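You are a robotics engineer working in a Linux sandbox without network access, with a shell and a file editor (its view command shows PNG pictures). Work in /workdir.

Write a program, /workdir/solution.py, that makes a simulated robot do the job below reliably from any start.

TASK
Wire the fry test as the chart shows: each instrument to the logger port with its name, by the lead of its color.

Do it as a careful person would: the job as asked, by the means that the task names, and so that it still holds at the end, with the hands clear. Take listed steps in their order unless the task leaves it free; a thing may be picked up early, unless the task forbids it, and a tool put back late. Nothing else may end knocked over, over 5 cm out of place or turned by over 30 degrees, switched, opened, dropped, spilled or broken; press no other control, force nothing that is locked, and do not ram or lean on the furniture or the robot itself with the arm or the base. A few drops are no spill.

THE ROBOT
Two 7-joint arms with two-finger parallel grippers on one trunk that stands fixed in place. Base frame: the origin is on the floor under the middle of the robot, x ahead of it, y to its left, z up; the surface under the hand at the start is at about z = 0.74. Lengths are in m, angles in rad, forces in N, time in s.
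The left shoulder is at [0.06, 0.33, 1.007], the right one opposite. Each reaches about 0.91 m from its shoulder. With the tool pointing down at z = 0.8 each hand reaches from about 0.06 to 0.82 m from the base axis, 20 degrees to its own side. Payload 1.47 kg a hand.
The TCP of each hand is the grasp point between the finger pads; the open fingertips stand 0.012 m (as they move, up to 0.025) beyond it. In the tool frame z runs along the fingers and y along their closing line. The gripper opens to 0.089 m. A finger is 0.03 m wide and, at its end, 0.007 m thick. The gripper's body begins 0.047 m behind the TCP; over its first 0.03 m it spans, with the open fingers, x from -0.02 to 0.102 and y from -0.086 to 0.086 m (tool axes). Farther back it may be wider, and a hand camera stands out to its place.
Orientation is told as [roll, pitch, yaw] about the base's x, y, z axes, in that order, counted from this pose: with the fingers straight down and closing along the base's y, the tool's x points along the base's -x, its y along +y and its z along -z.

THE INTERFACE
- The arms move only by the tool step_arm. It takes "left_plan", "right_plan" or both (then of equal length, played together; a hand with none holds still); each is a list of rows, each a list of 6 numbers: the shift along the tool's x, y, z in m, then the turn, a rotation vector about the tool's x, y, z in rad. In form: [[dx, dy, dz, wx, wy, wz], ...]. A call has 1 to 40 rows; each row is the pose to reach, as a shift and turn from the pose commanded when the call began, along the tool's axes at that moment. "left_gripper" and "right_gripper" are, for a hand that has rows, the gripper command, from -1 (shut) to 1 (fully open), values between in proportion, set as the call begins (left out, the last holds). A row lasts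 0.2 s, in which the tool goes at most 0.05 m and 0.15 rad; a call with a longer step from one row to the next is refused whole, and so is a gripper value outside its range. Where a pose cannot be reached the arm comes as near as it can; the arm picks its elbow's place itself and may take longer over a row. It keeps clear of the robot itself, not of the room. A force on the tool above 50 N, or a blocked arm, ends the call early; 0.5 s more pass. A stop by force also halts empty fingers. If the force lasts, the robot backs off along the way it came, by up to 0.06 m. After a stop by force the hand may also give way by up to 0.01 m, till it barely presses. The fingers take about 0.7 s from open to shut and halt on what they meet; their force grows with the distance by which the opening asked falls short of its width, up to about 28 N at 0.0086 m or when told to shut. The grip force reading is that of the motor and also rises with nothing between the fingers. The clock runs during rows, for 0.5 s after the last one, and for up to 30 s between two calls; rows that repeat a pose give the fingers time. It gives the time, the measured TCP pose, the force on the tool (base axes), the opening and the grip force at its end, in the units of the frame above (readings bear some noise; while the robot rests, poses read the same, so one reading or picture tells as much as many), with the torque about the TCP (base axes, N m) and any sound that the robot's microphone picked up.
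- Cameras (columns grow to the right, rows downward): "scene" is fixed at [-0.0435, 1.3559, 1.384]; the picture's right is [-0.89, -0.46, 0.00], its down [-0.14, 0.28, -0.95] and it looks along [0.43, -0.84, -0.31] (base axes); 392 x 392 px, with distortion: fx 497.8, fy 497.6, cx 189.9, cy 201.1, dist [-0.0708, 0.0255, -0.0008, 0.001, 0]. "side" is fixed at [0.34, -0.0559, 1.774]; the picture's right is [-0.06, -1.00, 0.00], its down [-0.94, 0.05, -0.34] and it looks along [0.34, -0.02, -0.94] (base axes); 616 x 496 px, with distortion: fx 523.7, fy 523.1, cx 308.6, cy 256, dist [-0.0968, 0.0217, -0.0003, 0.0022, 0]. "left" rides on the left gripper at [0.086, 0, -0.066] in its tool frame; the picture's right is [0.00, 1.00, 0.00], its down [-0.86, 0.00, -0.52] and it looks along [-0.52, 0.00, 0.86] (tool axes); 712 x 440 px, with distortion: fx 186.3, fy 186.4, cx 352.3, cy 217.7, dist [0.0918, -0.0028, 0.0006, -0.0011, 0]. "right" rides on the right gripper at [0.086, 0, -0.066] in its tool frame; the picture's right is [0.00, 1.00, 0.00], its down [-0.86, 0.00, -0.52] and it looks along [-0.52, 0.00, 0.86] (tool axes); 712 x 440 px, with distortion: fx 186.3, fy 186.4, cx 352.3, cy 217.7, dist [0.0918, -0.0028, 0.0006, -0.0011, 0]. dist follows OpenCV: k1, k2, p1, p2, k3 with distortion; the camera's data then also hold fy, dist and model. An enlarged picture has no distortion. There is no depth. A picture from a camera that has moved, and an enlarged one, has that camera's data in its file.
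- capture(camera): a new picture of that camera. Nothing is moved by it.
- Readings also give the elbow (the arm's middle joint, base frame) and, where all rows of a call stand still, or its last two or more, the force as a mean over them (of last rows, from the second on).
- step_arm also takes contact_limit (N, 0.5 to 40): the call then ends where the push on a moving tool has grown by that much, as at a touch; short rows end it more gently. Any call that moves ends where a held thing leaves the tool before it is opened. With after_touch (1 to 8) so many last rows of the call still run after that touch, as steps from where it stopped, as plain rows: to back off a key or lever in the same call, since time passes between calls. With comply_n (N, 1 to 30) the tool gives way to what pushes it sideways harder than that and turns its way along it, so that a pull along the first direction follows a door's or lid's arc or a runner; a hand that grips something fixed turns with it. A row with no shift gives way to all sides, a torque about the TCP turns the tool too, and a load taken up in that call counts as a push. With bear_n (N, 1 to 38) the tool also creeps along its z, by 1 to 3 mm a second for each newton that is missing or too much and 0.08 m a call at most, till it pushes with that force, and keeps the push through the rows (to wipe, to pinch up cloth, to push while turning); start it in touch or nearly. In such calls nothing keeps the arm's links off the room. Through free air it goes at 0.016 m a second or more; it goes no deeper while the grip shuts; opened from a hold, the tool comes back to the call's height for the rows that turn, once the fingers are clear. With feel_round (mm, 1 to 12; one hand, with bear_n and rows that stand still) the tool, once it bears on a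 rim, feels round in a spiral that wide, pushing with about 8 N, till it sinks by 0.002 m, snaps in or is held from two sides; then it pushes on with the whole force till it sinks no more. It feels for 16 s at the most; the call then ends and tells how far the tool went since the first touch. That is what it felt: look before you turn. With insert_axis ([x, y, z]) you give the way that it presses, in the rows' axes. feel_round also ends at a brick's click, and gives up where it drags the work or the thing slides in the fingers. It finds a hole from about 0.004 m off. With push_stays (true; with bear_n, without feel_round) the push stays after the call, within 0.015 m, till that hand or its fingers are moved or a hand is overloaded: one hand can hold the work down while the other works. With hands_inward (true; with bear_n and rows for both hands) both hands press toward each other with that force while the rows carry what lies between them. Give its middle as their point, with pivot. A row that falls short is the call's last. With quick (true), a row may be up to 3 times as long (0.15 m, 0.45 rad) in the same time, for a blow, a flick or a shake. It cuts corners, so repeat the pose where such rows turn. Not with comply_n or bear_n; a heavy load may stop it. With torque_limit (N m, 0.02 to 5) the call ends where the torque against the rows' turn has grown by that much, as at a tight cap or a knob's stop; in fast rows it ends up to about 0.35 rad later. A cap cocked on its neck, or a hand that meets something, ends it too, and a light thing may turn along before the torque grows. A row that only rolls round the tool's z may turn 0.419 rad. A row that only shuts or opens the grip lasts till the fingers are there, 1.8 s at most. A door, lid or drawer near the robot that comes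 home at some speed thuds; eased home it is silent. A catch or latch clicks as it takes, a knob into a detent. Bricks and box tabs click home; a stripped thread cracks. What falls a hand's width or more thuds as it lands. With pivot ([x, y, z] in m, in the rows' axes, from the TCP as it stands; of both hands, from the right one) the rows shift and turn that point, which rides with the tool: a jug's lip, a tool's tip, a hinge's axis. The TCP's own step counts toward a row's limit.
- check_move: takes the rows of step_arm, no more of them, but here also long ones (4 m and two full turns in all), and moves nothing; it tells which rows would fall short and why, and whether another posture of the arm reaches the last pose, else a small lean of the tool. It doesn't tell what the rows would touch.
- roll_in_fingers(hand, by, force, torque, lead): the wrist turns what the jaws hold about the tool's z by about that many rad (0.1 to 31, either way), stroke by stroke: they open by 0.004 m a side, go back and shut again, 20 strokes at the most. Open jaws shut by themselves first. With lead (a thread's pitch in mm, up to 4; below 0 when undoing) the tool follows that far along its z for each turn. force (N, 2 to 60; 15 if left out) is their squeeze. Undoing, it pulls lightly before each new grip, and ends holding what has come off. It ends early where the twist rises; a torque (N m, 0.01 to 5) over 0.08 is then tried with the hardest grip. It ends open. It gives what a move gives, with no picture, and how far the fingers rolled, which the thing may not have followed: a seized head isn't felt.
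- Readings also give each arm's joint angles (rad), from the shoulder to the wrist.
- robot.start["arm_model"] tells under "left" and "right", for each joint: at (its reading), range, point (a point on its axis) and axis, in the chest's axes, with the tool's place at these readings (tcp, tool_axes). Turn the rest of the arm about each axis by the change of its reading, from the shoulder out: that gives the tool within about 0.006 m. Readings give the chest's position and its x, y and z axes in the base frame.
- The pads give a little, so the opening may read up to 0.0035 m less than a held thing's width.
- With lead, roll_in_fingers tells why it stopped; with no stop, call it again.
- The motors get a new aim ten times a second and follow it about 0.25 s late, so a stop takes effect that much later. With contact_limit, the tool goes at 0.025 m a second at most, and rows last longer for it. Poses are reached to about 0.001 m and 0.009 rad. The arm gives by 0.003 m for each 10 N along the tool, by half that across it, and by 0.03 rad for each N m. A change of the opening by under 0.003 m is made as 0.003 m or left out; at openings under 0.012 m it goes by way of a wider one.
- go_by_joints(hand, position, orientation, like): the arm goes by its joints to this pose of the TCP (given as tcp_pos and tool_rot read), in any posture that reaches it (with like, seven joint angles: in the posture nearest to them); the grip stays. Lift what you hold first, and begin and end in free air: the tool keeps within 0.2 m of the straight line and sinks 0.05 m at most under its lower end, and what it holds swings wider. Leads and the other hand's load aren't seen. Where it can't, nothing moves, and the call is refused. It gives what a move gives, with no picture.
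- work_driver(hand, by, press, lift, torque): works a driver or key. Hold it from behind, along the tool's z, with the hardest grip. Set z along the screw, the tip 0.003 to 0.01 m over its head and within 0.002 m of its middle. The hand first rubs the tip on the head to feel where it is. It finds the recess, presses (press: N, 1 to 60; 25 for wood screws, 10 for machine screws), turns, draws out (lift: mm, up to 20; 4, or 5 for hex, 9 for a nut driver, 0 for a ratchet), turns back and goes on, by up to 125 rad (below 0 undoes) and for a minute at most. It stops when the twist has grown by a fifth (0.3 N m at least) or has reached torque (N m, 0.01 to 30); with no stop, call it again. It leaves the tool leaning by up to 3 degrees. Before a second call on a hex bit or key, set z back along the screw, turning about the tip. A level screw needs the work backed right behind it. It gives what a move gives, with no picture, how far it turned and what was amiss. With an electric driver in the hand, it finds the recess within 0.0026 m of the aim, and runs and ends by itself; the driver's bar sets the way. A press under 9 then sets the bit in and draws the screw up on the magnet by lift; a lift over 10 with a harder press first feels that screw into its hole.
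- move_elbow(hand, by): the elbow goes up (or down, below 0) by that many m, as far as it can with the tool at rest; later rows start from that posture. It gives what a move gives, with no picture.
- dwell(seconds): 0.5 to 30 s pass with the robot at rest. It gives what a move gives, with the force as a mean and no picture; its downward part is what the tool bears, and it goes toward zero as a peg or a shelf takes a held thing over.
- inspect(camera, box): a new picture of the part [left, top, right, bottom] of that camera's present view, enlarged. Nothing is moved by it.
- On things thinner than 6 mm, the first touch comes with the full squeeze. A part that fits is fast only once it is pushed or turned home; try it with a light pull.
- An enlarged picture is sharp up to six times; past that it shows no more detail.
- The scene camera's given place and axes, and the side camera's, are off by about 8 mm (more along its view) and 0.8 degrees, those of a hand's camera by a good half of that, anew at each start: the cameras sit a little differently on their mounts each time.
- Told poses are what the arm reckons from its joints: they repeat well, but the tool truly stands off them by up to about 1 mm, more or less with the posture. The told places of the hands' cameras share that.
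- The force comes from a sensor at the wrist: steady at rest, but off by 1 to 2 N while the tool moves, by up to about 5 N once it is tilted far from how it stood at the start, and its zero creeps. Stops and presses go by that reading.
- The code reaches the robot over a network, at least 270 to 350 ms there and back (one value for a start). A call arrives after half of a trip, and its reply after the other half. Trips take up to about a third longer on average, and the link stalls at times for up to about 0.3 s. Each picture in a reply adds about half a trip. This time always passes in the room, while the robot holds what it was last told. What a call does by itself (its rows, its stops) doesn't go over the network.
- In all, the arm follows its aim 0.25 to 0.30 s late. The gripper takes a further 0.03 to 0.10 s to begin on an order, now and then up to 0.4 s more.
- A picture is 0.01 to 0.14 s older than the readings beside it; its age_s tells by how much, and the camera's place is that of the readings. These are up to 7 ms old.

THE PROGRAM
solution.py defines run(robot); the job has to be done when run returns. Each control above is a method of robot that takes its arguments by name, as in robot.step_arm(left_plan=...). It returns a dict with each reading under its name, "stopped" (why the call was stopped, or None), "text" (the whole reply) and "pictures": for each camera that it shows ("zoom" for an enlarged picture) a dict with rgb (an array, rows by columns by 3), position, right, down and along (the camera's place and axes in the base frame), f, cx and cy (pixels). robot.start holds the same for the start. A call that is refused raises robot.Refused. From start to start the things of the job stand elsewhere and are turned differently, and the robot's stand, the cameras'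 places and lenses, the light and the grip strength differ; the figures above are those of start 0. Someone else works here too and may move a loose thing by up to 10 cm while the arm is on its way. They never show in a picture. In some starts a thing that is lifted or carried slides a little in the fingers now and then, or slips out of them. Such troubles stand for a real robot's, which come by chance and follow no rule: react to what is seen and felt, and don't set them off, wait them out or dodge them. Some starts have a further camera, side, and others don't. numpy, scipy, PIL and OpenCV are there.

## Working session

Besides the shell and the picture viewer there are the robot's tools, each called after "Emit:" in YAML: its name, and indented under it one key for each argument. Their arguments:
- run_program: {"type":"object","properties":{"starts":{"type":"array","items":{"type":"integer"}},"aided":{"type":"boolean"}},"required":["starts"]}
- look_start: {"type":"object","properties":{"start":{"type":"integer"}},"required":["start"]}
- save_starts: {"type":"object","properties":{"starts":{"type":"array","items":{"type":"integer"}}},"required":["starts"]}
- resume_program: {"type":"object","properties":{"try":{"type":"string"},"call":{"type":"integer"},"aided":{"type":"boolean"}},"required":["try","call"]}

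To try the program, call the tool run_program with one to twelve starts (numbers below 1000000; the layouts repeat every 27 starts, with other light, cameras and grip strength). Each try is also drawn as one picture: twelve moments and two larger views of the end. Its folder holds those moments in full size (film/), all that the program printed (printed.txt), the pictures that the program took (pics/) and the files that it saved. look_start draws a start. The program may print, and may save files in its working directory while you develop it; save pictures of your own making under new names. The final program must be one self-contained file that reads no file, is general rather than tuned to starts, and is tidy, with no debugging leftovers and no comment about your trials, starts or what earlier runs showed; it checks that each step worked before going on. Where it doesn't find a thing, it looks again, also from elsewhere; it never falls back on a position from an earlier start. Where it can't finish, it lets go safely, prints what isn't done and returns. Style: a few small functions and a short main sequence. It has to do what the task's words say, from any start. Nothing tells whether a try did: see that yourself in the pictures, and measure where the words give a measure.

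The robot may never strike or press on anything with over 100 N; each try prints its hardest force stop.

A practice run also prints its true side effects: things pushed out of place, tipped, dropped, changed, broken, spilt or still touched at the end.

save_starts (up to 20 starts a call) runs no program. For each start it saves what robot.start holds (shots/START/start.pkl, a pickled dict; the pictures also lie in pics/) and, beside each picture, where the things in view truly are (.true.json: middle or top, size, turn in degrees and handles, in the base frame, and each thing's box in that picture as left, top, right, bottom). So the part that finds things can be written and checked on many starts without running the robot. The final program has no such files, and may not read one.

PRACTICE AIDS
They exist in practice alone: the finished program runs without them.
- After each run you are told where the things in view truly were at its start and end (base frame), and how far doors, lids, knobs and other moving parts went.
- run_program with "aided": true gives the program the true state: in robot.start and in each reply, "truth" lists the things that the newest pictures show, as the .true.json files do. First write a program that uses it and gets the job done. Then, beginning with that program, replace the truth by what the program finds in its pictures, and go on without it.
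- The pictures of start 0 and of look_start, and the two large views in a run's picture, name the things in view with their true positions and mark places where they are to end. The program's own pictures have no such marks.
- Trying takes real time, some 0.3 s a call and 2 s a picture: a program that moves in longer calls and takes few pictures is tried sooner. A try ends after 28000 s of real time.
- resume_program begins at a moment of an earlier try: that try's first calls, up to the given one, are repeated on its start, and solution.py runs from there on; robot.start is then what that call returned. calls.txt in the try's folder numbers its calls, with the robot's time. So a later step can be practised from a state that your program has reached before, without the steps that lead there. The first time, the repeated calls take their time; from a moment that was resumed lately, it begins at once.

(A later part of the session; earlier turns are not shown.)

Emit:
run_program:
  starts: [0,1,3,7,8,12,16,23]
  aided: true

```text
start 0: the program ran to its end; ended at 46 s after 32 calls; force stops 0; side effects: none; picture: runs/007_start0/film.png
truly, at the start (base frame, m): yellow lead middle [0.542, 0.11, 0.744]; yellow plug middle [0.665, 0.235, 0.747], turned -106.0 degrees; yellow plug middle [0.577, -0.062, 0.747], turned -106.0 degrees; red lead middle [0.596, 0.222, 0.743]; red plug middle [0.682, 0.309, 0.746], turned -109.0 degrees; red plug middle [0.612, 0.101, 0.746], turned -109.0 degrees; green lead middle [0.588, -0.235, 0.743]; green plug middle [0.651, -0.125, 0.746], turned -95.0 degrees; green plug middle [0.631, -0.354, 0.746], turned -95.0 degrees; white lead middle [0.566, -0.24, 0.743]; white plug middle [0.65, -0.081, 0.745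], turned -92.0 degrees; white plug middle [0.641, -0.403, 0.745], turned -92.0 degrees; blue lead middle [0.506, -0.214, 0.741]; blue plug middle [0.652, -0.031, 0.745], turned -102.0 degrees; blue plug middle [0.568, -0.441, 0.745], turned -102.0 degrees
truly, at the end (base frame, m): yellow lead middle [0.542, 0.11, 0.744]; yellow plug middle [0.665, 0.235, 0.747], turned -106.0 degrees; yellow plug middle [0.577, -0.062, 0.747], turned -106.0 degrees; red lead middle [0.596, 0.222, 0.743]; red plug middle [0.682, 0.309, 0.746], turned -109.0 degrees; red plug middle [0.612, 0.101, 0.746], turned -109.0 degrees; green lead middle [0.588, -0.235, 0.743]; green plug middle [0.651, -0.125, 0.746], turned -95.0 degrees; green plug middle [0.631, -0.354, 0.746], turned -95.0 degrees; white lead middle [0.566, -0.24, 0.743]; white plug middle [0.65, -0.081, 0.745], turned -92.0 degrees; white plug middle [0.641, -0.403, 0.745], turned -92.0 degrees; blue lead middle [0.506, -0.214, 0.741]; blue plug middle [0.652, -0.031, 0.745], turned -102.0 degrees; blue plug middle [0.568, -0.441, 0.745], turned -102.0 degrees
joints t 1.8 [0.5604, 0.2201, 0.9696] [-0.002, 0.002, 0.0] F [0.0, 0.3, -0.2] T [-0.06, -0.01, 0.0] gap 0.0888 0.1 {}
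[0.414, 0.143, -0.209, 1.862, 0.035, 1.14, -2.951]
joints t 9.2 [0.5598, -0.2202, 0.9698] [0.0, 0.0, 0.0] F [0.1, 0.1, -0.1] T [-0.02, 0.01, -0.01] gap 0.0888 0.0 {}
[0.36, 0.14, -0.152, 1.866, 0.023, 1.138, -2.943]
[0.6638 0.22   0.8583] t 13.0 [0.6634, 0.2201, 0.8593] [0.004, -0.445, 0.002] F [0.4, 0.3, -0.1] T [-0.04, 0.03, -0.03] gap 0.0888 0.1 {}
[0.6949 0.17   0.8713] t 15.1 [0.6951, 0.1699, 0.8713] [0.0, -0.106, 0.0] F [0.2, -0.2, 0.0] T [0.03, 0.02, 0.0] gap 0.0888 0.0 {}
[0.6783 0.2029 0.8597] t 17.6 [0.6776, 0.2027, 0.8599] [-0.353, -0.3, -0.002] F [0.6, 0.1, 0.3] T [0.0, 0.09, -0.04] gap 0.0888 0.0 {}
[0.6783 0.0871 0.8597] t 20.4 [0.6789, 0.087, 0.8592] [0.353, -0.3, 0.0] F [0.2, 0.0, -0.1] T [0.01, 0.03, 0.01] gap 0.0888 0.1 {}
[0.6834 0.0477 0.8652] t 22.9 [0.6836, 0.0483, 0.8654] [-0.005, -0.3, 0.598] F [0.3, 0.1, -0.1] T [0.0, 0.02, 0.0] gap 0.0888 0.1 {}
[0.6638 0.     0.8583] t 25.4 [0.6633, -0.0002, 0.8583] [-0.002, -0.449, 0.002] F [0.5, 0.1, -0.5] T [0.0, 0.02, -0.01] gap 0.0888 0.0 {}
 t 28.2 [0.5599, 0.2193, 0.9708] [0.0, -0.004, 0.0] F [0.1, -0.1, -0.3] T [0.02, 0.01, 0.01] gap 0.0888 0.0 {}
[ 0.6638 -0.28    0.8583] t 30.2 [0.6637, -0.28, 0.8592] [0.001, -0.449, 0.002] F [0.1, -0.3, 0.3] T [0.03, 0.03, 0.01] gap 0.0888 0.0 {}
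[ 0.6949 -0.23    0.8713] t 32.7 [0.6957, -0.2297, 0.8705] [0.0, -0.103, -0.004] F [0.2, -0.1, -0.1] T [0.01, 0.02, -0.01] gap 0.0888 0.1 {}
[ 0.6783 -0.2629  0.8597] t 35.0 [0.678, -0.2631, 0.8598] [0.344, -0.298, 0.002] F [0.6, -0.3, 0.0] T [0.02, 0.09, 0.04] gap 0.0888 0.1 {}
[ 0.6783 -0.1471  0.8597] t 37.9 [0.678, -0.1471, 0.8605] [-0.345, -0.302, 0.002] F [-0.1, -0.1, 0.0] T [0.01, -0.02, 0.01] gap 0.0888 0.1 {}
[ 0.6834 -0.1077  0.8652] t 40.4 [0.6837, -0.1079, 0.8649] [0.0, -0.298, -0.604] F [0.1, 0.0, -0.2] T [0.0, 0.01, 0.0] gap 0.0888 0.1 {}
[ 0.6638 -0.06    0.8583] t 42.9 [0.6627, -0.0596, 0.8579] [0.002, -0.45, 0.002] F [0.0, -0.2, 0.2] T [0.03, 0.02, 0.01] gap 0.0888 0.0 {}
 t 45.6 [0.561, -0.2197, 0.9707] [0.002, 0.002, -0.002] F [0.3, -0.5, -0.1] T [0.05, 0.04, -0.01] gap 0.0888 0.0 {}

start 1: the program ran to its end; ended at 45 s after 32 calls; force stops 0; side effects: none; picture: runs/007_start1/film.png
truly, at the start (base frame, m): yellow lead middle [0.565, 0.258, 0.743]; yellow plug middle [0.624, 0.423, 0.746], turned -82.0 degrees; yellow plug middle [0.669, 0.116, 0.746], turned -82.0 degrees; red lead middle [0.649, 0.338, 0.743]; red plug middle [0.745, 0.414, 0.746], turned -116.0 degrees; red plug middle [0.65, 0.215, 0.746], turned -116.0 degrees; green lead middle [0.605, -0.16, 0.743]; green plug middle [0.664, -0.048, 0.746], turned -92.0 degrees; green plug middle [0.654, -0.278, 0.746], turned -92.0 degrees; white lead middle [0.535, -0.154, 0.743]; white plug middle [0.626, 0.001, 0.745], turned -94.0 degrees; white plug middle [0.602, -0.32, 0.745], turned -94.0 degrees; blue lead middle [0.524, -0.142, 0.743]; blue plug middle [0.646, 0.059, 0.745], turned -94.0 degrees; blue plug middle [0.617, -0.358, 0.745],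 turned -94.0 degrees
truly, at the end (base frame, m): yellow lead middle [0.565, 0.258, 0.743]; yellow plug middle [0.624, 0.423, 0.746], turned -82.0 degrees; yellow plug middle [0.669, 0.116, 0.746], turned -82.0 degrees; red lead middle [0.649, 0.338, 0.743]; red plug middle [0.745, 0.414, 0.746], turned -116.0 degrees; red plug middle [0.65, 0.215, 0.746], turned -116.0 degrees; green lead middle [0.605, -0.16, 0.743]; green plug middle [0.664, -0.048, 0.746], turned -92.0 degrees; green plug middle [0.654, -0.278, 0.746], turned -92.0 degrees; white lead middle [0.535, -0.154, 0.743]; white plug middle [0.626, 0.001, 0.745], turned -94.0 degrees; white plug middle [0.602, -0.32, 0.745], turned -94.0 degrees; blue lead middle [0.524, -0.142, 0.743]; blue plug middle [0.646, 0.059, 0.745], turned -94.0 degrees; blue plug middle [0.617, -0.358, 0.745], turned -94.0 degrees; wiring chart middle [0.979, 0.117, 0.873], turned -84.0 degrees
joints t 6.9 [0.5599, 0.2198, 0.9695] [-0.004, -0.002, -0.002] F [0.2, 0.1, -0.6] T [-0.02, 0.02, -0.01] gap 0.0889 0.0 {}
[0.401, 0.14, -0.197, 1.869, 0.033, 1.134, -2.95]
joints t 8.7 [0.56, -0.2205, 0.9698] [0.0, -0.002, 0.001] F [-0.1, 0.1, 0.3] T [-0.02, -0.03, 0.0] gap 0.0889 0.0 {}
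[0.424, 0.14, -0.222, 1.869, 0.033, 1.134, -2.951]
[0.6638 0.22   0.8583] t 12.5 [0.6637, 0.2208, 0.8587] [0.003, -0.447, -0.002] F [0.2, -0.1, 0.2] T [0.01, 0.02, -0.01] gap 0.0889 0.1 {}
[0.6949 0.17   0.8713] t 14.6 [0.6954, 0.1702, 0.8714] [0.002, -0.103, 0.0] F [-0.1, 0.4, -0.1] T [-0.07, -0.02, -0.02] gap 0.0889 0.0 {}
[0.6783 0.2029 0.8597] t 17.1 [0.6776, 0.2028, 0.8594] [-0.355, -0.3, 0.002] F [-0.1, -0.8, 0.2] T [0.1, -0.02, 0.02] gap 0.0889 0.1 {}
[0.6783 0.0871 0.8597] t 20.1 [0.6788, 0.0871, 0.8595] [0.351, -0.298, 0.005] F [0.2, 1.4, -0.1] T [-0.18, 0.02, -0.05] gap 0.0889 0.0 {}
[0.6834 0.0477 0.8652] t 22.6 [0.6833, 0.0479, 0.8652] [0.0, -0.3, 0.597] F [0.0, 0.3, -0.1] T [-0.04, 0.0, -0.02] gap 0.0889 0.0 {}
[0.6638 0.     0.8583] t 25.2 [0.6631, -0.0005, 0.8583] [0.002, -0.45, -0.002] F [0.0, 0.2, -0.2] T [-0.03, -0.02, -0.02] gap 0.0889 0.0 {}
 t 28.0 [0.5604, 0.2198, 0.9703] [0.0, -0.005, -0.003] F [-0.4, -0.4, -0.1] T [0.05, -0.06, 0.0] gap 0.0889 0.1 {}
[ 0.6638 -0.28    0.8583] t 30.1 [0.6631, -0.2802, 0.8583] [0.002, -0.445, 0.0] F [-0.1, -0.1, 0.1] T [0.0, 0.0, -0.01] gap 0.0889 0.0 {}
[ 0.6949 -0.23    0.8713] t 32.2 [0.6956, -0.2287, 0.871] [0.0, -0.103, -0.002] F [0.0, 0.0, -0.1] T [0.01, -0.01, -0.01] gap 0.0889 0.0 {}
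[ 0.6783 -0.2629  0.8597] t 34.6 [0.6784, -0.2642, 0.8603] [0.348, -0.304, 0.002] F [0.2, 0.3, 0.2] T [-0.05, 0.04, 0.02] gap 0.0889 0.1 {}
[ 0.6783 -0.1471  0.8597] t 37.3 [0.6781, -0.1462, 0.8596] [-0.347, -0.295, 0.0] F [-0.3, 0.2, 0.3] T [-0.03, -0.04, -0.02] gap 0.0889 0.1 {}
[ 0.6834 -0.1077  0.8652] t 39.9 [0.6835, -0.1085, 0.8656] [-0.003, -0.302, -0.6] F [-0.1, -0.2, 0.2] T [0.02, -0.01, 0.01] gap 0.0889 0.1 {}
[ 0.6638 -0.06    0.8583] t 42.5 [0.6633, -0.0597, 0.8578] [-0.001, -0.454, 0.0] F [-0.3, 0.1, 0.1] T [-0.01, -0.04, -0.01] gap 0.0889 0.0 {}
 t 45.0 [0.5604, -0.219, 0.9703] [0.005, -0.002, -0.004] F [-0.3, 0.3, 0.3] T [-0.04, -0.03, 0.0] gap 0.0889 0.2 {}

start 3: the program ran to its end; ended at 40 s after 32 calls; force stops 0; side effects: none; picture: runs/007_start3/film.png
truly, at the start (base frame, m): yellow lead middle [0.516, 0.172, 0.743]; yellow plug middle [0.585, 0.333, 0.746], turned -85.0 degrees; yellow plug middle [0.61, 0.024, 0.746], turned -85.0 degrees; red lead middle [0.609, 0.207, 0.743]; red plug middle [0.687, 0.302, 0.746], turned -103.0 degrees; red plug middle [0.637, 0.088, 0.746], turned -103.0 degrees; green lead middle [0.549, -0.185, 0.745]; green plug middle [0.576, -0.062, 0.747], turned -79.0 degrees; green plug middle [0.628, -0.285, 0.747], turned -77.0 degrees; white lead middle [0.588, -0.26, 0.743]; white plug middle [0.671, -0.101, 0.745], turned -91.0 degrees; white plug middle [0.664, -0.423, 0.745], turned -91.0 degrees; blue lead middle [0.532, -0.241, 0.743]; blue plug middle [0.665, -0.048, 0.745], turned -96.0 degrees; blue plug middle [0.62, -0.463, 0.745], turned -96.0 degrees
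truly, at the end (base frame, m): yellow lead middle [0.516, 0.172, 0.743]; yellow plug middle [0.585, 0.333, 0.746], turned -85.0 degrees; yellow plug middle [0.61, 0.024, 0.746], turned -85.0 degrees; red lead middle [0.609, 0.207, 0.743]; red plug middle [0.687, 0.302, 0.746], turned -103.0 degrees; red plug middle [0.637, 0.088, 0.746], turned -103.0 degrees; green lead middle [0.549, -0.185, 0.745]; green plug middle [0.576, -0.062, 0.747], turned -79.0 degrees; green plug middle [0.628, -0.285, 0.747], turned -77.0 degrees; white lead middle [0.588, -0.26, 0.743]; white plug middle [0.671, -0.101, 0.745], turned -91.0 degrees; white plug middle [0.664, -0.423, 0.745], turned -91.0 degrees; blue lead middle [0.532, -0.241, 0.743]; blue plug middle [0.665, -0.048, 0.745], turned -96.0 degrees; blue plug middle [0.62, -0.463, 0.745], turned -96.0 degrees
joints t 1.5 [0.5598, 0.2201, 0.9697] [0.0, 0.003, -0.002] F [-0.2, -0.4, 0.1] T [0.04, -0.03, 0.0] gap 0.0888 0.0 {}
[0.396, 0.143, -0.192, 1.861, 0.031, 1.143, -2.95]
joints t 3.5 [0.5602, -0.2203, 0.9693] [0.0, 0.0, 0.002] F [0.1, -0.2, -0.1] T [0.02, 0.0, -0.03] gap 0.0888 0.1 {}
[0.415, 0.141, -0.211, 1.866, 0.033, 1.136, -2.951]
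[0.6638 0.22   0.8583] t 7.2 [0.6642, 0.2206, 0.8587] [0.002, -0.452, -0.002] F [0.0, 0.5, 0.7] T [-0.06, 0.05, -0.04] gap 0.0888 0.1 {}
[0.6949 0.17   0.8713] t 9.5 [0.695, 0.1694, 0.8712] [-0.002, -0.1, 0.005] F [0.1, 0.1, 0.3] T [-0.02, 0.01, 0.0] gap 0.0888 0.1 {}
[0.6783 0.2029 0.8597] t 11.8 [0.6784, 0.2036, 0.8606] [-0.345, -0.298, -0.003] F [-0.3, 0.5, -0.1] T [-0.08, -0.05, -0.01] gap 0.0888 0.1 {}
[0.6783 0.0871 0.8597] t 14.5 [0.6786, 0.0861, 0.8602] [0.34, -0.304, 0.002] F [0.0, 0.3, 0.7] T [-0.06, 0.03, -0.02] gap 0.0888 0.0 {}
[0.6834 0.0477 0.8652] t 17.1 [0.6833, 0.0488, 0.8641] [0.005, -0.305, 0.595] F [0.2, 0.3, 0.4] T [-0.06, 0.05, -0.01] gap 0.0888 0.0 {}
[0.6638 0.     0.8583] t 19.6 [0.6641, -0.0004, 0.8588] [-0.005, -0.445, 0.005] F [0.2, 0.7, 0.4] T [-0.1, 0.06, -0.05] gap 0.0888 0.1 {}
 t 22.4 [0.5592, 0.2191, 0.9705] [0.0, -0.005, 0.0] F [-0.1, 0.0, 0.0] T [0.0, -0.01, 0.0] gap 0.0888 0.1 {}
[ 0.6638 -0.28    0.8583] t 24.5 [0.6632, -0.2806, 0.8589] [0.0, -0.45, -0.004] F [0.0, 0.0, 0.0] T [0.01, -0.01, -0.02] gap 0.0888 0.0 {}
[ 0.6949 -0.23    0.8713] t 26.6 [0.6953, -0.2293, 0.8714] [-0.001, -0.101, 0.0] F [-0.1, -0.1, -0.2] T [0.01, -0.01, -0.02] gap 0.0888 0.1 {}
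[ 0.6783 -0.2629  0.8597] t 29.1 [0.6779, -0.2628, 0.8598] [0.354, -0.298, 0.002] F [0.0, 0.0, -0.2] T [0.02, -0.01, -0.01] gap 0.0888 0.1 {}
[ 0.6783 -0.1471  0.8597] t 31.9 [0.6786, -0.1467, 0.8592] [-0.356, -0.301, 0.003] F [-0.2, -0.2, -0.1] T [0.03, -0.04, -0.01] gap 0.0888 0.1 {}
[ 0.6834 -0.1077  0.8652] t 34.5 [0.6838, -0.1083, 0.8647] [0.0, -0.298, -0.604] F [0.0, -0.1, -0.2] T [0.02, -0.01, -0.03] gap 0.0888 0.0 {}
[ 0.6638 -0.06    0.8583] t 37.0 [0.6635, -0.0596, 0.8594] [-0.002, -0.452, 0.003] F [-0.1, -0.1, -0.3] T [0.03, -0.05, -0.02] gap 0.0888 0.1 {}
 t 39.6 [0.5592, -0.221, 0.9691] [0.003, 0.0, 0.0] F [0.1, 0.0, -0.2] T [0.0, 0.02, -0.03] gap 0.0888 0.0 {}

start 7: the program ran to its end; ended at 41 s after 32 calls; force stops 0; side effects: none; picture: runs/007_start7/film.png
truly, at the start (base frame, m): yellow lead middle [0.551, 0.343, 0.743]; yellow plug middle [0.659, 0.481, 0.746], turned -100.0 degrees; yellow plug middle [0.604, 0.176, 0.746], turned -100.0 degrees; red lead middle [0.591, 0.322, 0.743]; red plug middle [0.641, 0.434, 0.746], turned -88.0 degrees; red plug middle [0.648, 0.214, 0.746], turned -88.0 degrees; green lead middle [0.596, -0.114, 0.743]; green plug middle [0.644, 0.004, 0.746], turned -87.0 degrees; green plug middle [0.656, -0.226, 0.746], turned -87.0 degrees; white lead middle [0.562, -0.125, 0.743]; white plug middle [0.606, 0.049, 0.745], turned -78.0 degrees; white plug middle [0.672, -0.266, 0.745], turned -78.0 degrees; blue lead middle [0.478, -0.093, 0.708]; blue plug middle [0.564, 0.119, 0.747], turned -81.0 degrees; blue plug middle [0.585, -0.294, 0.747], turned -92.0 degrees
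truly, at the end (base frame, m): yellow lead middle [0.551, 0.343, 0.743]; yellow plug middle [0.659, 0.481, 0.746], turned -100.0 degrees; yellow plug middle [0.604, 0.176, 0.746], turned -100.0 degrees; red lead middle [0.591, 0.322, 0.743]; red plug middle [0.641, 0.434, 0.746], turned -88.0 degrees; red plug middle [0.648, 0.214, 0.746], turned -88.0 degrees; green lead middle [0.596, -0.114, 0.743]; green plug middle [0.644, 0.004, 0.746], turned -87.0 degrees; green plug middle [0.656, -0.226, 0.746], turned -87.0 degrees; white lead middle [0.562, -0.125, 0.743]; white plug middle [0.606, 0.049, 0.745], turned -78.0 degrees; white plug middle [0.672, -0.266, 0.745], turned -78.0 degrees; blue lead middle [0.478, -0.093, 0.708]; blue plug middle [0.564, 0.119, 0.747], turned -81.0 degrees; blue plug middle [0.585, -0.294, 0.747], turned -92.0 degrees
joints t 2.3 [0.5607, 0.2199, 0.9698] [0.002, -0.002, 0.004] F [0.3, 0.1, 0.2] T [-0.01, 0.04, 0.01] gap 0.0889 0.0 {}
[0.41, 0.143, -0.206, 1.864, 0.03, 1.138, -2.943]
joints t 4.5 [0.5592, -0.2198, 0.9697] [0.0, 0.0, 0.0] F [0.1, 0.1, 0.0] T [-0.02, 0.01, 0.0] gap 0.0889 0.1 {}
[0.419, 0.14, -0.213, 1.868, 0.033, 1.138, -2.948]
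[0.6638 0.22   0.8583] t 8.2 [0.6623, 0.2197, 0.858] [0.0, -0.45, -0.002] F [0.6, 0.1, 0.0] T [-0.02, 0.08, -0.05] gap 0.0889 0.1 {}
[0.6949 0.17   0.8713] t 10.3 [0.6952, 0.1701, 0.8709] [-0.003, -0.099, -0.002] F [0.2, 0.3, -0.4] T [-0.04, 0.03, -0.02] gap 0.0889 0.0 {}
[0.6783 0.2029 0.8597] t 12.7 [0.6781, 0.2021, 0.8606] [-0.349, -0.3, -0.002] F [0.6, 0.2, 0.1] T [0.0, 0.11, -0.07] gap 0.0889 0.1 {}
[0.6783 0.0871 0.8597] t 15.4 [0.6784, 0.0873, 0.8598] [0.351, -0.302, -0.003] F [0.3, 0.3, -0.4] T [-0.04, 0.0, -0.01] gap 0.0889 0.0 {}
[0.6834 0.0477 0.8652] t 17.9 [0.6842, 0.0482, 0.8651] [0.004, -0.295, 0.605] F [0.3, 0.3, -0.4] T [-0.05, 0.02, -0.02] gap 0.0889 0.1 {}
[0.6638 0.     0.8583] t 20.5 [0.6635, -0.0007, 0.8581] [0.002, -0.452, -0.003] F [0.1, 0.0, 0.0] T [-0.01, -0.01, -0.04] gap 0.0889 0.1 {}
 t 23.2 [0.5602, 0.2202, 0.9698] [-0.007, -0.005, -0.004] F [0.4, -0.2, -0.2] T [0.05, 0.07, -0.01] gap 0.0889 0.1 {}
[ 0.6638 -0.28    0.8583] t 26.1 [0.665, -0.2801, 0.8585] [-0.003, -0.449, 0.005] F [-0.6, 1.1, 0.5] T [-0.15, -0.03, -0.08] gap 0.0889 0.0 {}
[ 0.6949 -0.23    0.8713] t 28.2 [0.6952, -0.2305, 0.8716] [0.003, -0.101, -0.005] F [-0.1, 0.1, 0.1] T [-0.04, 0.0, -0.01] gap 0.0889 0.1 {}
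[ 0.6783 -0.2629  0.8597] t 30.5 [0.678, -0.2632, 0.8592] [0.352, -0.302, -0.002] F [0.0, 1.2, 0.3] T [-0.18, 0.04, -0.05] gap 0.0889 0.1 {}
[ 0.6783 -0.1471  0.8597] t 33.4 [0.6784, -0.1465, 0.8604] [-0.353, -0.297, 0.004] F [-0.8, 0.5, 0.1] T [-0.07, -0.09, 0.0] gap 0.0889 0.0 {}
[ 0.6834 -0.1077  0.8652] t 35.9 [0.6835, -0.1083, 0.864] [0.0, -0.297, -0.6] F [-0.4, 0.7, 0.0] T [-0.11, -0.05, -0.03] gap 0.0889 0.0 {}
[ 0.6638 -0.06    0.8583] t 38.4 [0.6628, -0.0595, 0.8595] [-0.002, -0.454, 0.002] F [-0.5, 0.8, 0.9] T [-0.11, -0.01, -0.07] gap 0.0889 0.0 {}
 t 40.9 [0.56, -0.2201, 0.9696] [0.005, 0.0, -0.003] F [-0.4, 0.1, 0.2] T [-0.01, -0.04, -0.01] gap 0.0889 0.1 {}

start 8: the program ran to its end; ended at 41 s after 32 calls; force stops 0; side effects: none; picture: runs/007_start8/film.png
truly, at the start (base frame, m): yellow lead middle [0.568, 0.328, 0.743]; yellow plug middle [0.661, 0.477, 0.746], turned -94.0 degrees; yellow plug middle [0.64, 0.167, 0.746], turned -94.0 degrees; red lead middle [0.523, 0.262, 0.744]; red plug middle [0.616, 0.341, 0.747], turned -113.0 degrees; red plug middle [0.529, 0.14, 0.746], turned -113.0 degrees; green lead middle [0.607, -0.106, 0.743]; green plug middle [0.651, 0.013, 0.746], turned -85.0 degrees; green plug middle [0.67, -0.216, 0.746], turned -85.0 degrees; white lead middle [0.55, -0.116, 0.743]; white plug middle [0.592, 0.058, 0.746], turned -77.0 degrees; white plug middle [0.663, -0.256, 0.745], turned -77.0 degrees; blue lead middle [0.565, -0.11, 0.744]; blue plug middle [0.674, 0.054, 0.745], turned -91.0 degrees; blue plug middle [0.666, -0.364, 0.745], turned -91.0 degrees
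truly, at the end (base frame, m): yellow lead middle [0.568, 0.328, 0.743]; yellow plug middle [0.661, 0.477, 0.746], turned -94.0 degrees; yellow plug middle [0.64, 0.167, 0.746], turned -94.0 degrees; red lead middle [0.523, 0.262, 0.744]; red plug middle [0.616, 0.341, 0.747], turned -113.0 degrees; red plug middle [0.529, 0.14, 0.746], turned -113.0 degrees; green lead middle [0.607, -0.106, 0.743]; green plug middle [0.651, 0.013, 0.746], turned -85.0 degrees; green plug middle [0.67, -0.216, 0.746], turned -85.0 degrees; white lead middle [0.55, -0.116, 0.743]; white plug middle [0.592, 0.058, 0.746], turned -77.0 degrees; white plug middle [0.663, -0.256, 0.745], turned -77.0 degrees; blue lead middle [0.565, -0.11, 0.744]; blue plug middle [0.674, 0.054, 0.745], turned -91.0 degrees; blue plug middle [0.666, -0.364, 0.745], turned -91.0 degrees
joints t 1.5 [0.5603, 0.2199, 0.9702] [0.0, 0.0, 0.001] F [0.1, -0.2, 0.1] T [0.03, 0.03, -0.01] gap 0.0887 0.0 {}
[0.412, 0.143, -0.206, 1.862, 0.031, 1.14, -2.948]
joints t 3.8 [0.5596, -0.2192, 0.9697] [0.002, 0.0, -0.002] F [0.0, 0.0, -0.3] T [-0.01, -0.01, 0.01] gap 0.0887 0.0 {}
[0.415, 0.14, -0.209, 1.868, 0.033, 1.138, -2.946]
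[0.6638 0.22   0.8583] t 7.5 [0.6627, 0.2198, 0.8578] [-0.002, -0.449, -0.005] F [0.1, -0.2, 0.5] T [0.02, 0.04, 0.01] gap 0.0887 0.2 {}
[0.6949 0.17   0.8713] t 9.6 [0.6963, 0.1704, 0.8715] [0.0, -0.101, 0.007] F [-0.2, -0.2, -0.4] T [0.01, -0.02, 0.02] gap 0.0887 0.1 {}
[0.6783 0.2029 0.8597] t 12.1 [0.6775, 0.2028, 0.8599] [-0.348, -0.297, -0.005] F [0.1, -0.2, 0.1] T [0.01, 0.03, 0.01] gap 0.0887 0.0 {}
[0.6783 0.0871 0.8597] t 14.9 [0.6788, 0.0877, 0.8595] [0.353, -0.304, 0.002] F [-0.3, 0.3, 0.0] T [-0.05, -0.03, -0.03] gap 0.0887 0.1 {}
[0.6834 0.0477 0.8652] t 17.5 [0.6833, 0.0471, 0.8652] [-0.002, -0.299, 0.6] F [0.2, -0.2, 0.0] T [0.03, 0.05, 0.01] gap 0.0887 0.0 {}
[0.6638 0.     0.8583] t 20.1 [0.6639, -0.0001, 0.8585] [0.0, -0.449, 0.002] F [0.4, 0.3, -0.1] T [-0.06, 0.05, -0.01] gap 0.0887 0.0 {}
 t 22.9 [0.5603, 0.2208, 0.9702] [-0.004, 0.0, -0.002] F [0.2, 0.0, -0.1] T [0.0, 0.04, 0.0] gap 0.0887 0.2 {}
[ 0.6638 -0.28    0.8583] t 25.8 [0.6648, -0.2803, 0.8589] [0.0, -0.449, 0.002] F [-0.1, 0.3, -0.2] T [0.0, -0.04, -0.03] gap 0.0887 0.0 {}
[ 0.6949 -0.23    0.8713] t 27.8 [0.6947, -0.2308, 0.8711] [-0.002, -0.101, 0.002] F [-0.1, 0.0, -0.2] T [-0.01, -0.04, 0.0] gap 0.0887 0.0 {}
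[ 0.6783 -0.2629  0.8597] t 30.1 [0.6781, -0.2629, 0.8593] [0.352, -0.3, -0.004] F [0.1, 0.1, 0.1] T [0.0, 0.01, 0.02] gap 0.0887 0.0 {}
[ 0.6783 -0.1471  0.8597] t 32.8 [0.6776, -0.1463, 0.8599] [-0.355, -0.3, 0.003] F [-0.1, -0.2, -0.3] T [0.06, -0.03, 0.0] gap 0.0887 0.1 {}
[ 0.6834 -0.1077  0.8652] t 35.3 [0.684, -0.1076, 0.8651] [0.0, -0.295, -0.602] F [0.1, -0.2, -0.2] T [0.05, 0.01, -0.02] gap 0.0887 0.0 {}
[ 0.6638 -0.06    0.8583] t 37.9 [0.6632, -0.0605, 0.8579] [0.002, -0.455, 0.002] F [0.0, -0.1, -0.2] T [0.04, -0.01, 0.0] gap 0.0887 0.0 {}
 t 40.4 [0.56, -0.2192, 0.9707] [0.0, 0.0, 0.003] F [0.3, -0.3, -0.3] T [0.06, 0.05, 0.01] gap 0.0887 0.0 {}

start 12: the program ran to its end; ended at 40 s after 32 calls; force stops 0; side effects: none; picture: runs/007_start12/film.png
truly, at the start (base frame, m): yellow lead middle [0.608, 0.235, 0.743]; yellow plug middle [0.739, 0.351, 0.746], turned -111.0 degrees; yellow plug middle [0.625, 0.064, 0.746], turned -110.0 degrees; red lead middle [0.597, 0.211, 0.744]; red plug middle [0.652, 0.318, 0.747], turned -95.0 degrees; red plug middle [0.646, 0.092, 0.746], turned -101.0 degrees; green lead middle [0.587, -0.2, 0.743]; green plug middle [0.617, -0.076, 0.746], turned -78.0 degrees; green plug middle [0.663, -0.302, 0.746], turned -78.0 degrees; white lead middle [0.558, -0.2, 0.743]; white plug middle [0.638, -0.039, 0.745], turned -90.0 degrees; white plug middle [0.638, -0.361, 0.745], turned -90.0 degrees; blue lead middle [0.476, -0.175, 0.726]; blue plug middle [0.626, 0.003, 0.745], turned -103.0 degrees; blue plug middle [0.531, -0.404, 0.746], turned -105.0 degrees
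truly, at the end (base frame, m): yellow lead middle [0.608, 0.235, 0.743]; yellow plug middle [0.739, 0.351, 0.746], turned -111.0 degrees; yellow plug middle [0.625, 0.064, 0.746], turned -110.0 degrees; red lead middle [0.597, 0.211, 0.744]; red plug middle [0.652, 0.318, 0.747], turned -95.0 degrees; red plug middle [0.646, 0.092, 0.746], turned -101.0 degrees; green lead middle [0.587, -0.2, 0.743]; green plug middle [0.617, -0.076, 0.746], turned -78.0 degrees; green plug middle [0.663, -0.302, 0.746], turned -78.0 degrees; white lead middle [0.558, -0.2, 0.743]; white plug middle [0.638, -0.039, 0.745], turned -90.0 degrees; white plug middle [0.638, -0.361, 0.745], turned -90.0 degrees; blue lead middle [0.476, -0.175, 0.726]; blue plug middle [0.626, 0.003, 0.745], turned -103.0 degrees; blue plug middle [0.531, -0.404, 0.746], turned -105.0 degrees
joints t 1.7 [0.5599, 0.2199, 0.9699] [0.004, 0.005, -0.004] F [-0.2, 0.2, -1.1] T [-0.04, -0.03, 0.01] gap 0.0889 0.0 {}
[0.421, 0.147, -0.216, 1.857, 0.033, 1.147, -2.951]
joints t 3.8 [0.56, -0.2207, 0.9694] [0.0, 0.002, 0.0] F [-0.4, 0.0, 0.0] T [0.0, -0.02, 0.0] gap 0.0889 0.0 {}
[0.407, 0.141, -0.202, 1.866, 0.031, 1.14, -2.95]
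[0.6638 0.22   0.8583] t 7.4 [0.6641, 0.2196, 0.8593] [-0.005, -0.456, 0.005] F [0.3, -0.1, 0.1] T [0.01, 0.04, 0.01] gap 0.0889 0.1 {}
[0.6949 0.17   0.8713] t 9.5 [0.6953, 0.1708, 0.8707] [0.0, -0.099, -0.002] F [-0.2, -0.2, -0.5] T [0.03, -0.03, 0.01] gap 0.0889 0.1 {}
[0.6783 0.2029 0.8597] t 11.9 [0.6785, 0.2025, 0.86] [-0.346, -0.3, 0.002] F [-0.2, -0.1, -0.4] T [-0.01, -0.04, 0.02] gap 0.0889 0.0 {}
[0.6783 0.0871 0.8597] t 14.7 [0.6779, 0.087, 0.8599] [0.351, -0.3, 0.002] F [0.1, -0.2, -0.4] T [0.05, -0.01, 0.02] gap 0.0889 0.1 {}
[0.6834 0.0477 0.8652] t 17.2 [0.6833, 0.0477, 0.8656] [-0.003, -0.297, 0.597] F [0.0, -0.2, 0.1] T [0.03, -0.01, 0.0] gap 0.0889 0.2 {}
[0.6638 0.     0.8583] t 19.7 [0.6637, 0.0, 0.8585] [0.005, -0.45, 0.0] F [0.1, 0.1, 0.0] T [-0.01, 0.02, 0.0] gap 0.0889 0.2 {}
 t 22.4 [0.5604, 0.2201, 0.9691] [-0.007, -0.005, 0.0] F [0.4, -0.1, 0.2] T [0.01, 0.06, 0.0] gap 0.0889 0.1 {}
[ 0.6638 -0.28    0.8583] t 24.4 [0.6634, -0.2799, 0.8592] [0.0, -0.449, 0.0] F [0.2, 0.3, -0.3] T [-0.02, 0.0, -0.01] gap 0.0889 0.1 {}
[ 0.6949 -0.23    0.8713] t 26.5 [0.6954, -0.2289, 0.8715] [-0.002, -0.104, 0.002] F [0.1, 0.2, -0.2] T [-0.01, 0.02, 0.0] gap 0.0889 0.0 {}
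[ 0.6783 -0.2629  0.8597] t 28.9 [0.6784, -0.2638, 0.859] [0.354, -0.297, 0.0] F [0.2, 0.1, 0.1] T [-0.02, 0.03, 0.0] gap 0.0889 0.1 {}
[ 0.6783 -0.1471  0.8597] t 31.8 [0.6787, -0.1463, 0.8595] [-0.356, -0.302, 0.0] F [0.5, 0.1, -0.5] T [-0.03, 0.05, -0.03] gap 0.0889 0.0 {}
[ 0.6834 -0.1077  0.8652] t 34.3 [0.6835, -0.1077, 0.8658] [0.002, -0.297, -0.606] F [0.4, 0.1, -0.4] T [-0.02, 0.05, -0.02] gap 0.0889 0.1 {}
[ 0.6638 -0.06    0.8583] t 36.7 [0.6627, -0.0602, 0.8582] [0.0, -0.45, 0.002] F [0.3, 0.0, -0.4] T [0.01, 0.03, 0.0] gap 0.0889 0.1 {}
 t 39.4 [0.5605, -0.2205, 0.9698] [-0.002, -0.002, 0.0] F [0.2, 0.1, -0.6] T [-0.01, 0.04, 0.0] gap 0.0889 0.0 {}

start 16: the program ran to its end; ended at 41 s after 32 calls; force stops 0; side effects: none; picture: runs/007_start16/film.png
truly, at the start (base frame, m): yellow lead middle [0.551, 0.179, 0.743]; yellow plug middle [0.649, 0.325, 0.746], turned -96.0 degrees; yellow plug middle [0.617, 0.017, 0.746], turned -96.0 degrees; red lead middle [0.586, 0.183, 0.743]; red plug middle [0.673, 0.269, 0.746], turned -109.0 degrees; red plug middle [0.6, 0.062, 0.746], turned -109.0 degrees; green lead middle [0.558, -0.248, 0.743]; green plug middle [0.597, -0.127, 0.746], turned -83.0 degrees; green plug middle [0.625, -0.355, 0.746], turned -83.0 degrees; white lead middle [0.54, -0.224, 0.744]; white plug middle [0.666, -0.091, 0.745], turned -102.0 degrees; white plug middle [0.58, -0.398, 0.746], turned -104.0 degrees; blue lead middle [0.555, -0.238, 0.743]; blue plug middle [0.667, -0.032, 0.745], turned -90.0 degrees; blue plug middle [0.657, -0.45, 0.745], turned -92.0 degrees
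truly, at the end (base frame, m): yellow lead middle [0.551, 0.179, 0.743]; yellow plug middle [0.649, 0.325, 0.746], turned -96.0 degrees; yellow plug middle [0.617, 0.017, 0.746], turned -96.0 degrees; red lead middle [0.586, 0.183, 0.743]; red plug middle [0.673, 0.269, 0.746], turned -109.0 degrees; red plug middle [0.6, 0.062, 0.746], turned -109.0 degrees; green lead middle [0.558, -0.248, 0.743]; green plug middle [0.597, -0.127, 0.746], turned -83.0 degrees; green plug middle [0.625, -0.355, 0.746], turned -83.0 degrees; white lead middle [0.54, -0.224, 0.744]; white plug middle [0.666, -0.091, 0.745], turned -102.0 degrees; white plug middle [0.58, -0.398, 0.746], turned -104.0 degrees; blue lead middle [0.555, -0.238, 0.743]; blue plug middle [0.667, -0.032, 0.745], turned -90.0 degrees; blue plug middle [0.657, -0.45, 0.745], turned -92.0 degrees
joints t 1.4 [0.5602, 0.2201, 0.9701] [0.0, 0.003, 0.0] F [0.0, 0.2, -0.1] T [-0.03, -0.01, 0.01] gap 0.0888 0.0 {}
[0.396, 0.145, -0.192, 1.859, 0.03, 1.145, -2.946]
joints t 3.5 [0.56, -0.2201, 0.9688] [-0.004, 0.002, 0.001] F [-0.2, 0.2, -0.1] T [-0.01, -0.02, -0.01] gap 0.0888 0.0 {}
[0.401, 0.143, -0.194, 1.864, 0.028, 1.14, -2.946]
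[0.6638 0.22   0.8583] t 7.4 [0.6633, 0.2203, 0.858] [-0.002, -0.452, 0.0] F [0.0, 0.1, -0.3] T [-0.03, -0.02, 0.0] gap 0.0888 0.1 {}
[0.6949 0.17   0.8713] t 9.5 [0.6951, 0.1697, 0.872] [0.0, -0.101, 0.0] F [-0.1, 0.0, -0.3] T [0.0, -0.01, -0.01] gap 0.0888 0.0 {}
[0.6783 0.2029 0.8597] t 12.1 [0.6792, 0.2026, 0.8597] [-0.349, -0.3, -0.002] F [0.3, 0.0, -0.2] T [-0.03, 0.0, -0.01] gap 0.0888 0.0 {}
[0.6783 0.0871 0.8597] t 15.1 [0.6785, 0.0872, 0.86] [0.347, -0.299, 0.007] F [0.1, 0.1, 0.2] T [-0.03, 0.02, 0.0] gap 0.0888 0.0 {}
[0.6834 0.0477 0.8652] t 17.7 [0.6832, 0.0481, 0.8647] [-0.002, -0.304, 0.597] F [0.0, 0.2, 0.0] T [-0.03, -0.01, -0.01] gap 0.0888 0.1 {}
[0.6638 0.     0.8583] t 20.3 [0.6632, -0.0005, 0.858] [0.005, -0.445, -0.003] F [0.2, 0.0, -0.1] T [-0.01, 0.03, 0.0] gap 0.0888 0.0 {}
 t 23.1 [0.5593, 0.22, 0.9699] [-0.006, -0.005, -0.002] F [0.0, -0.2, -0.2] T [0.03, 0.03, -0.01] gap 0.0888 0.0 {}
[ 0.6638 -0.28    0.8583] t 25.2 [0.6634, -0.28, 0.8593] [0.003, -0.452, -0.005] F [0.1, 0.0, 0.2] T [0.01, 0.02, -0.03] gap 0.0888 0.0 {}
[ 0.6949 -0.23    0.8713] t 27.4 [0.6956, -0.2291, 0.872] [0.002, -0.099, 0.0] F [0.2, 0.1, 0.4] T [-0.02, 0.03, -0.01] gap 0.0888 0.0 {}
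[ 0.6783 -0.2629  0.8597] t 29.9 [0.6784, -0.2634, 0.8594] [0.347, -0.302, 0.003] F [0.2, 0.3, 0.1] T [-0.05, 0.02, -0.03] gap 0.0888 0.0 {}
[ 0.6783 -0.1471  0.8597] t 32.8 [0.6777, -0.1463, 0.8592] [-0.347, -0.302, 0.0] F [0.1, -0.1, 0.1] T [0.02, 0.01, -0.03] gap 0.0888 0.0 {}
[ 0.6834 -0.1077  0.8652] t 35.5 [0.6839, -0.1087, 0.8654] [-0.003, -0.3, -0.602] F [0.2, -0.1, 0.3] T [0.03, 0.03, -0.02] gap 0.0888 0.1 {}
[ 0.6638 -0.06    0.8583] t 38.1 [0.6627, -0.0595, 0.8582] [0.004, -0.452, 0.002] F [0.2, -0.2, 0.0] T [0.03, 0.03, -0.02] gap 0.0888 0.1 {}
 t 40.7 [0.5606, -0.2192, 0.9717] [0.002, 0.0, 0.0] F [0.2, 0.1, 0.1] T [-0.01, 0.05, 0.0] gap 0.0888 0.0 {}

start 23: the program ran to its end; ended at 41 s after 32 calls; force stops 0; side effects: none; picture: runs/007_start23/film.png
truly, at the start (base frame, m): yellow lead middle [0.531, 0.119, 0.743]; yellow plug middle [0.614, 0.274, 0.746], turned -90.0 degrees; yellow plug middle [0.612, -0.036, 0.746], turned -90.0 degrees; red lead middle [0.634, 0.15, 0.743]; red plug middle [0.709, 0.246, 0.746], turned -102.0 degrees; red plug middle [0.663, 0.031, 0.746], turned -102.0 degrees; green lead middle [0.575, -0.285, 0.743]; green plug middle [0.649, -0.182, 0.746], turned -100.0 degrees; green plug middle [0.608, -0.408, 0.746], turned -100.0 degrees; white lead middle [0.551, -0.283, 0.743]; white plug middle [0.66, -0.14, 0.745], turned -101.0 degrees; white plug middle [0.598, -0.456, 0.745], turned -101.0 degrees; blue lead middle [0.493, -0.294, 0.735]; blue plug middle [0.619, -0.095, 0.745], turned -95.0 degrees; blue plug middle [0.583, -0.511, 0.745], turned -95.0 degrees
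truly, at the end (base frame, m): yellow lead middle [0.531, 0.119, 0.743]; yellow plug middle [0.614, 0.274, 0.746], turned -90.0 degrees; yellow plug middle [0.612, -0.036, 0.746], turned -90.0 degrees; red lead middle [0.634, 0.15, 0.743]; red plug middle [0.709, 0.246, 0.746], turned -102.0 degrees; red plug middle [0.663, 0.031, 0.746], turned -102.0 degrees; green lead middle [0.575, -0.285, 0.743]; green plug middle [0.649, -0.182, 0.746], turned -100.0 degrees; green plug middle [0.608, -0.408, 0.746], turned -100.0 degrees; white lead middle [0.551, -0.283, 0.743]; white plug middle [0.66, -0.14, 0.745], turned -101.0 degrees; white plug middle [0.598, -0.456, 0.745], turned -101.0 degrees; blue lead middle [0.493, -0.294, 0.735]; blue plug middle [0.619, -0.095, 0.745], turned -95.0 degrees; blue plug middle [0.583, -0.511, 0.745], turned -95.0 degrees
joints t 1.4 [0.5599, 0.2205, 0.9699] [0.0, 0.004, 0.002] F [-0.3, 0.1, -0.1] T [-0.01, -0.05, 0.02] gap 0.0887 0.0 {}
[0.307, 0.14, -0.098, 1.862, 0.016, 1.143, -2.936]
joints t 3.5 [0.5602, -0.2195, 0.9701] [-0.002, -0.001, 0.003] F [0.1, 0.1, 0.2] T [-0.02, 0.0, 0.0] gap 0.0887 0.1 {}
[0.419, 0.141, -0.213, 1.866, 0.03, 1.138, -2.95]
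[0.6638 0.22   0.8583] t 7.5 [0.664, 0.219, 0.8585] [0.002, -0.45, -0.007] F [0.5, 0.4, 0.1] T [-0.09, 0.07, -0.03] gap 0.0887 0.1 {}
[0.6949 0.17   0.8713] t 9.8 [0.695, 0.1707, 0.8719] [0.0, -0.103, 0.004] F [-0.1, 0.4, 0.1] T [-0.05, 0.0, -0.01] gap 0.0887 0.0 {}
[0.6783 0.2029 0.8597] t 12.2 [0.6782, 0.2034, 0.8594] [-0.351, -0.299, 0.003] F [0.3, 0.2, 0.0] T [-0.04, 0.01, -0.05] gap 0.0887 0.1 {}
[0.6783 0.0871 0.8597] t 15.2 [0.6779, 0.086, 0.8599] [0.347, -0.302, 0.0] F [0.2, 0.2, 0.5] T [-0.06, 0.04, 0.0] gap 0.0887 0.1 {}
[0.6834 0.0477 0.8652] t 17.8 [0.6842, 0.0482, 0.8648] [0.002, -0.301, 0.597] F [0.1, 0.0, 0.3] T [-0.02, 0.03, 0.0] gap 0.0887 0.0 {}
[0.6638 0.     0.8583] t 20.4 [0.663, 0.0, 0.8588] [0.004, -0.45, 0.002] F [0.3, 0.1, 0.4] T [-0.05, 0.06, -0.01] gap 0.0887 0.1 {}
 t 23.3 [0.561, 0.22, 0.9689] [-0.007, -0.003, -0.004] F [-0.2, -0.1, 0.0] T [0.03, -0.03, 0.0] gap 0.0887 0.0 {}
[ 0.6638 -0.28    0.8583] t 25.4 [0.6634, -0.2818, 0.8581] [0.007, -0.448, -0.005] F [0.6, 0.2, 0.3] T [-0.04, 0.1, -0.02] gap 0.0887 0.0 {}
[ 0.6949 -0.23    0.8713] t 27.8 [0.6952, -0.2283, 0.8712] [-0.002, -0.098, 0.0] F [-0.1, 0.2, 0.1] T [-0.03, -0.02, 0.0] gap 0.0887 0.0 {}
[ 0.6783 -0.2629  0.8597] t 30.2 [0.6772, -0.2654, 0.8591] [0.347, -0.302, 0.0] F [0.1, -0.7, -0.2] T [0.07, 0.02, 0.03] gap 0.0887 0.0 {}
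[ 0.6783 -0.1471  0.8597] t 33.0 [0.6785, -0.1446, 0.8605] [-0.351, -0.302, 0.003] F [0.4, 0.5, -0.1] T [-0.07, 0.05, -0.04] gap 0.0887 0.1 {}
[ 0.6834 -0.1077  0.8652] t 35.6 [0.6844, -0.1082, 0.8648] [0.002, -0.298, -0.6] F [0.1, 0.5, -0.1] T [-0.07, 0.01, -0.02] gap 0.0887 0.0 {}
[ 0.6638 -0.06    0.8583] t 38.2 [0.663, -0.06, 0.8582] [0.0, -0.45, -0.004] F [0.5, 0.2, 0.1] T [-0.02, 0.07, -0.02] gap 0.0887 0.0 {}
 t 40.9 [0.5602, -0.2196, 0.9712] [0.0, -0.003, -0.002] F [-0.6, 0.5, 0.8] T [-0.07, -0.05, 0.0] gap 0.0887 0.1 {}
```

```bash
cd /workdir; ls -d --time-style=full-iso -l runs/007*/solution.py runs/007*/out.pkl | awk '{print $7,$9}'; python3 - <<'EOF'
import pickle,cv2,numpy as np
ims=[]
for s,i,j in ((0,0,5),(1,3,10),(7,2,7),(12,1,14),(23,3,15)):
    o=pickle.load(open(f'runs/007_start{s}/out.pkl','rb'))
    print(o[i][2]['rgb'].shape,o[i][2]['f'])
    ims.append(np.hstack([cv2.resize(o[k][2]['rgb'][:,:,::-1],(600,380),interpolation=cv2.INTER_AREA) for k in (i,j)]))
cv2.imwrite('v/a.png',np.vstack(ims))
EOF
```

```text
09:56:22.256749555 runs/007_start0/out.pkl
09:55:30.798935506 runs/007_start0/solution.py
09:56:02.396748717 runs/007_start1/out.pkl
09:55:08.797524629 runs/007_start1/solution.py
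09:55:56.384748464 runs/007_start12/out.pkl
09:55:08.762844604 runs/007_start12/solution.py
09:56:16.500749312 runs/007_start16/out.pkl
09:55:29.530425998 runs/007_start16/solution.py
09:55:53.012748321 runs/007_start23/out.pkl
09:55:06.735194104 runs/007_start23/solution.py
09:56:15.548749272 runs/007_start3/out.pkl
09:55:30.577719827 runs/007_start3/solution.py
09:56:19.584749442 runs/007_start7/out.pkl
09:55:30.962841783 runs/007_start7/solution.py
09:55:56.536748470 runs/007_start8/out.pkl
09:55:08.937629759 runs/007_start8/solution.py
(443, 712, 3) 449.5
(443, 712, 3) 449.5
(443, 712, 3) 449.5
(443, 712, 3) 449.5
(443, 712, 3) 449.5
```

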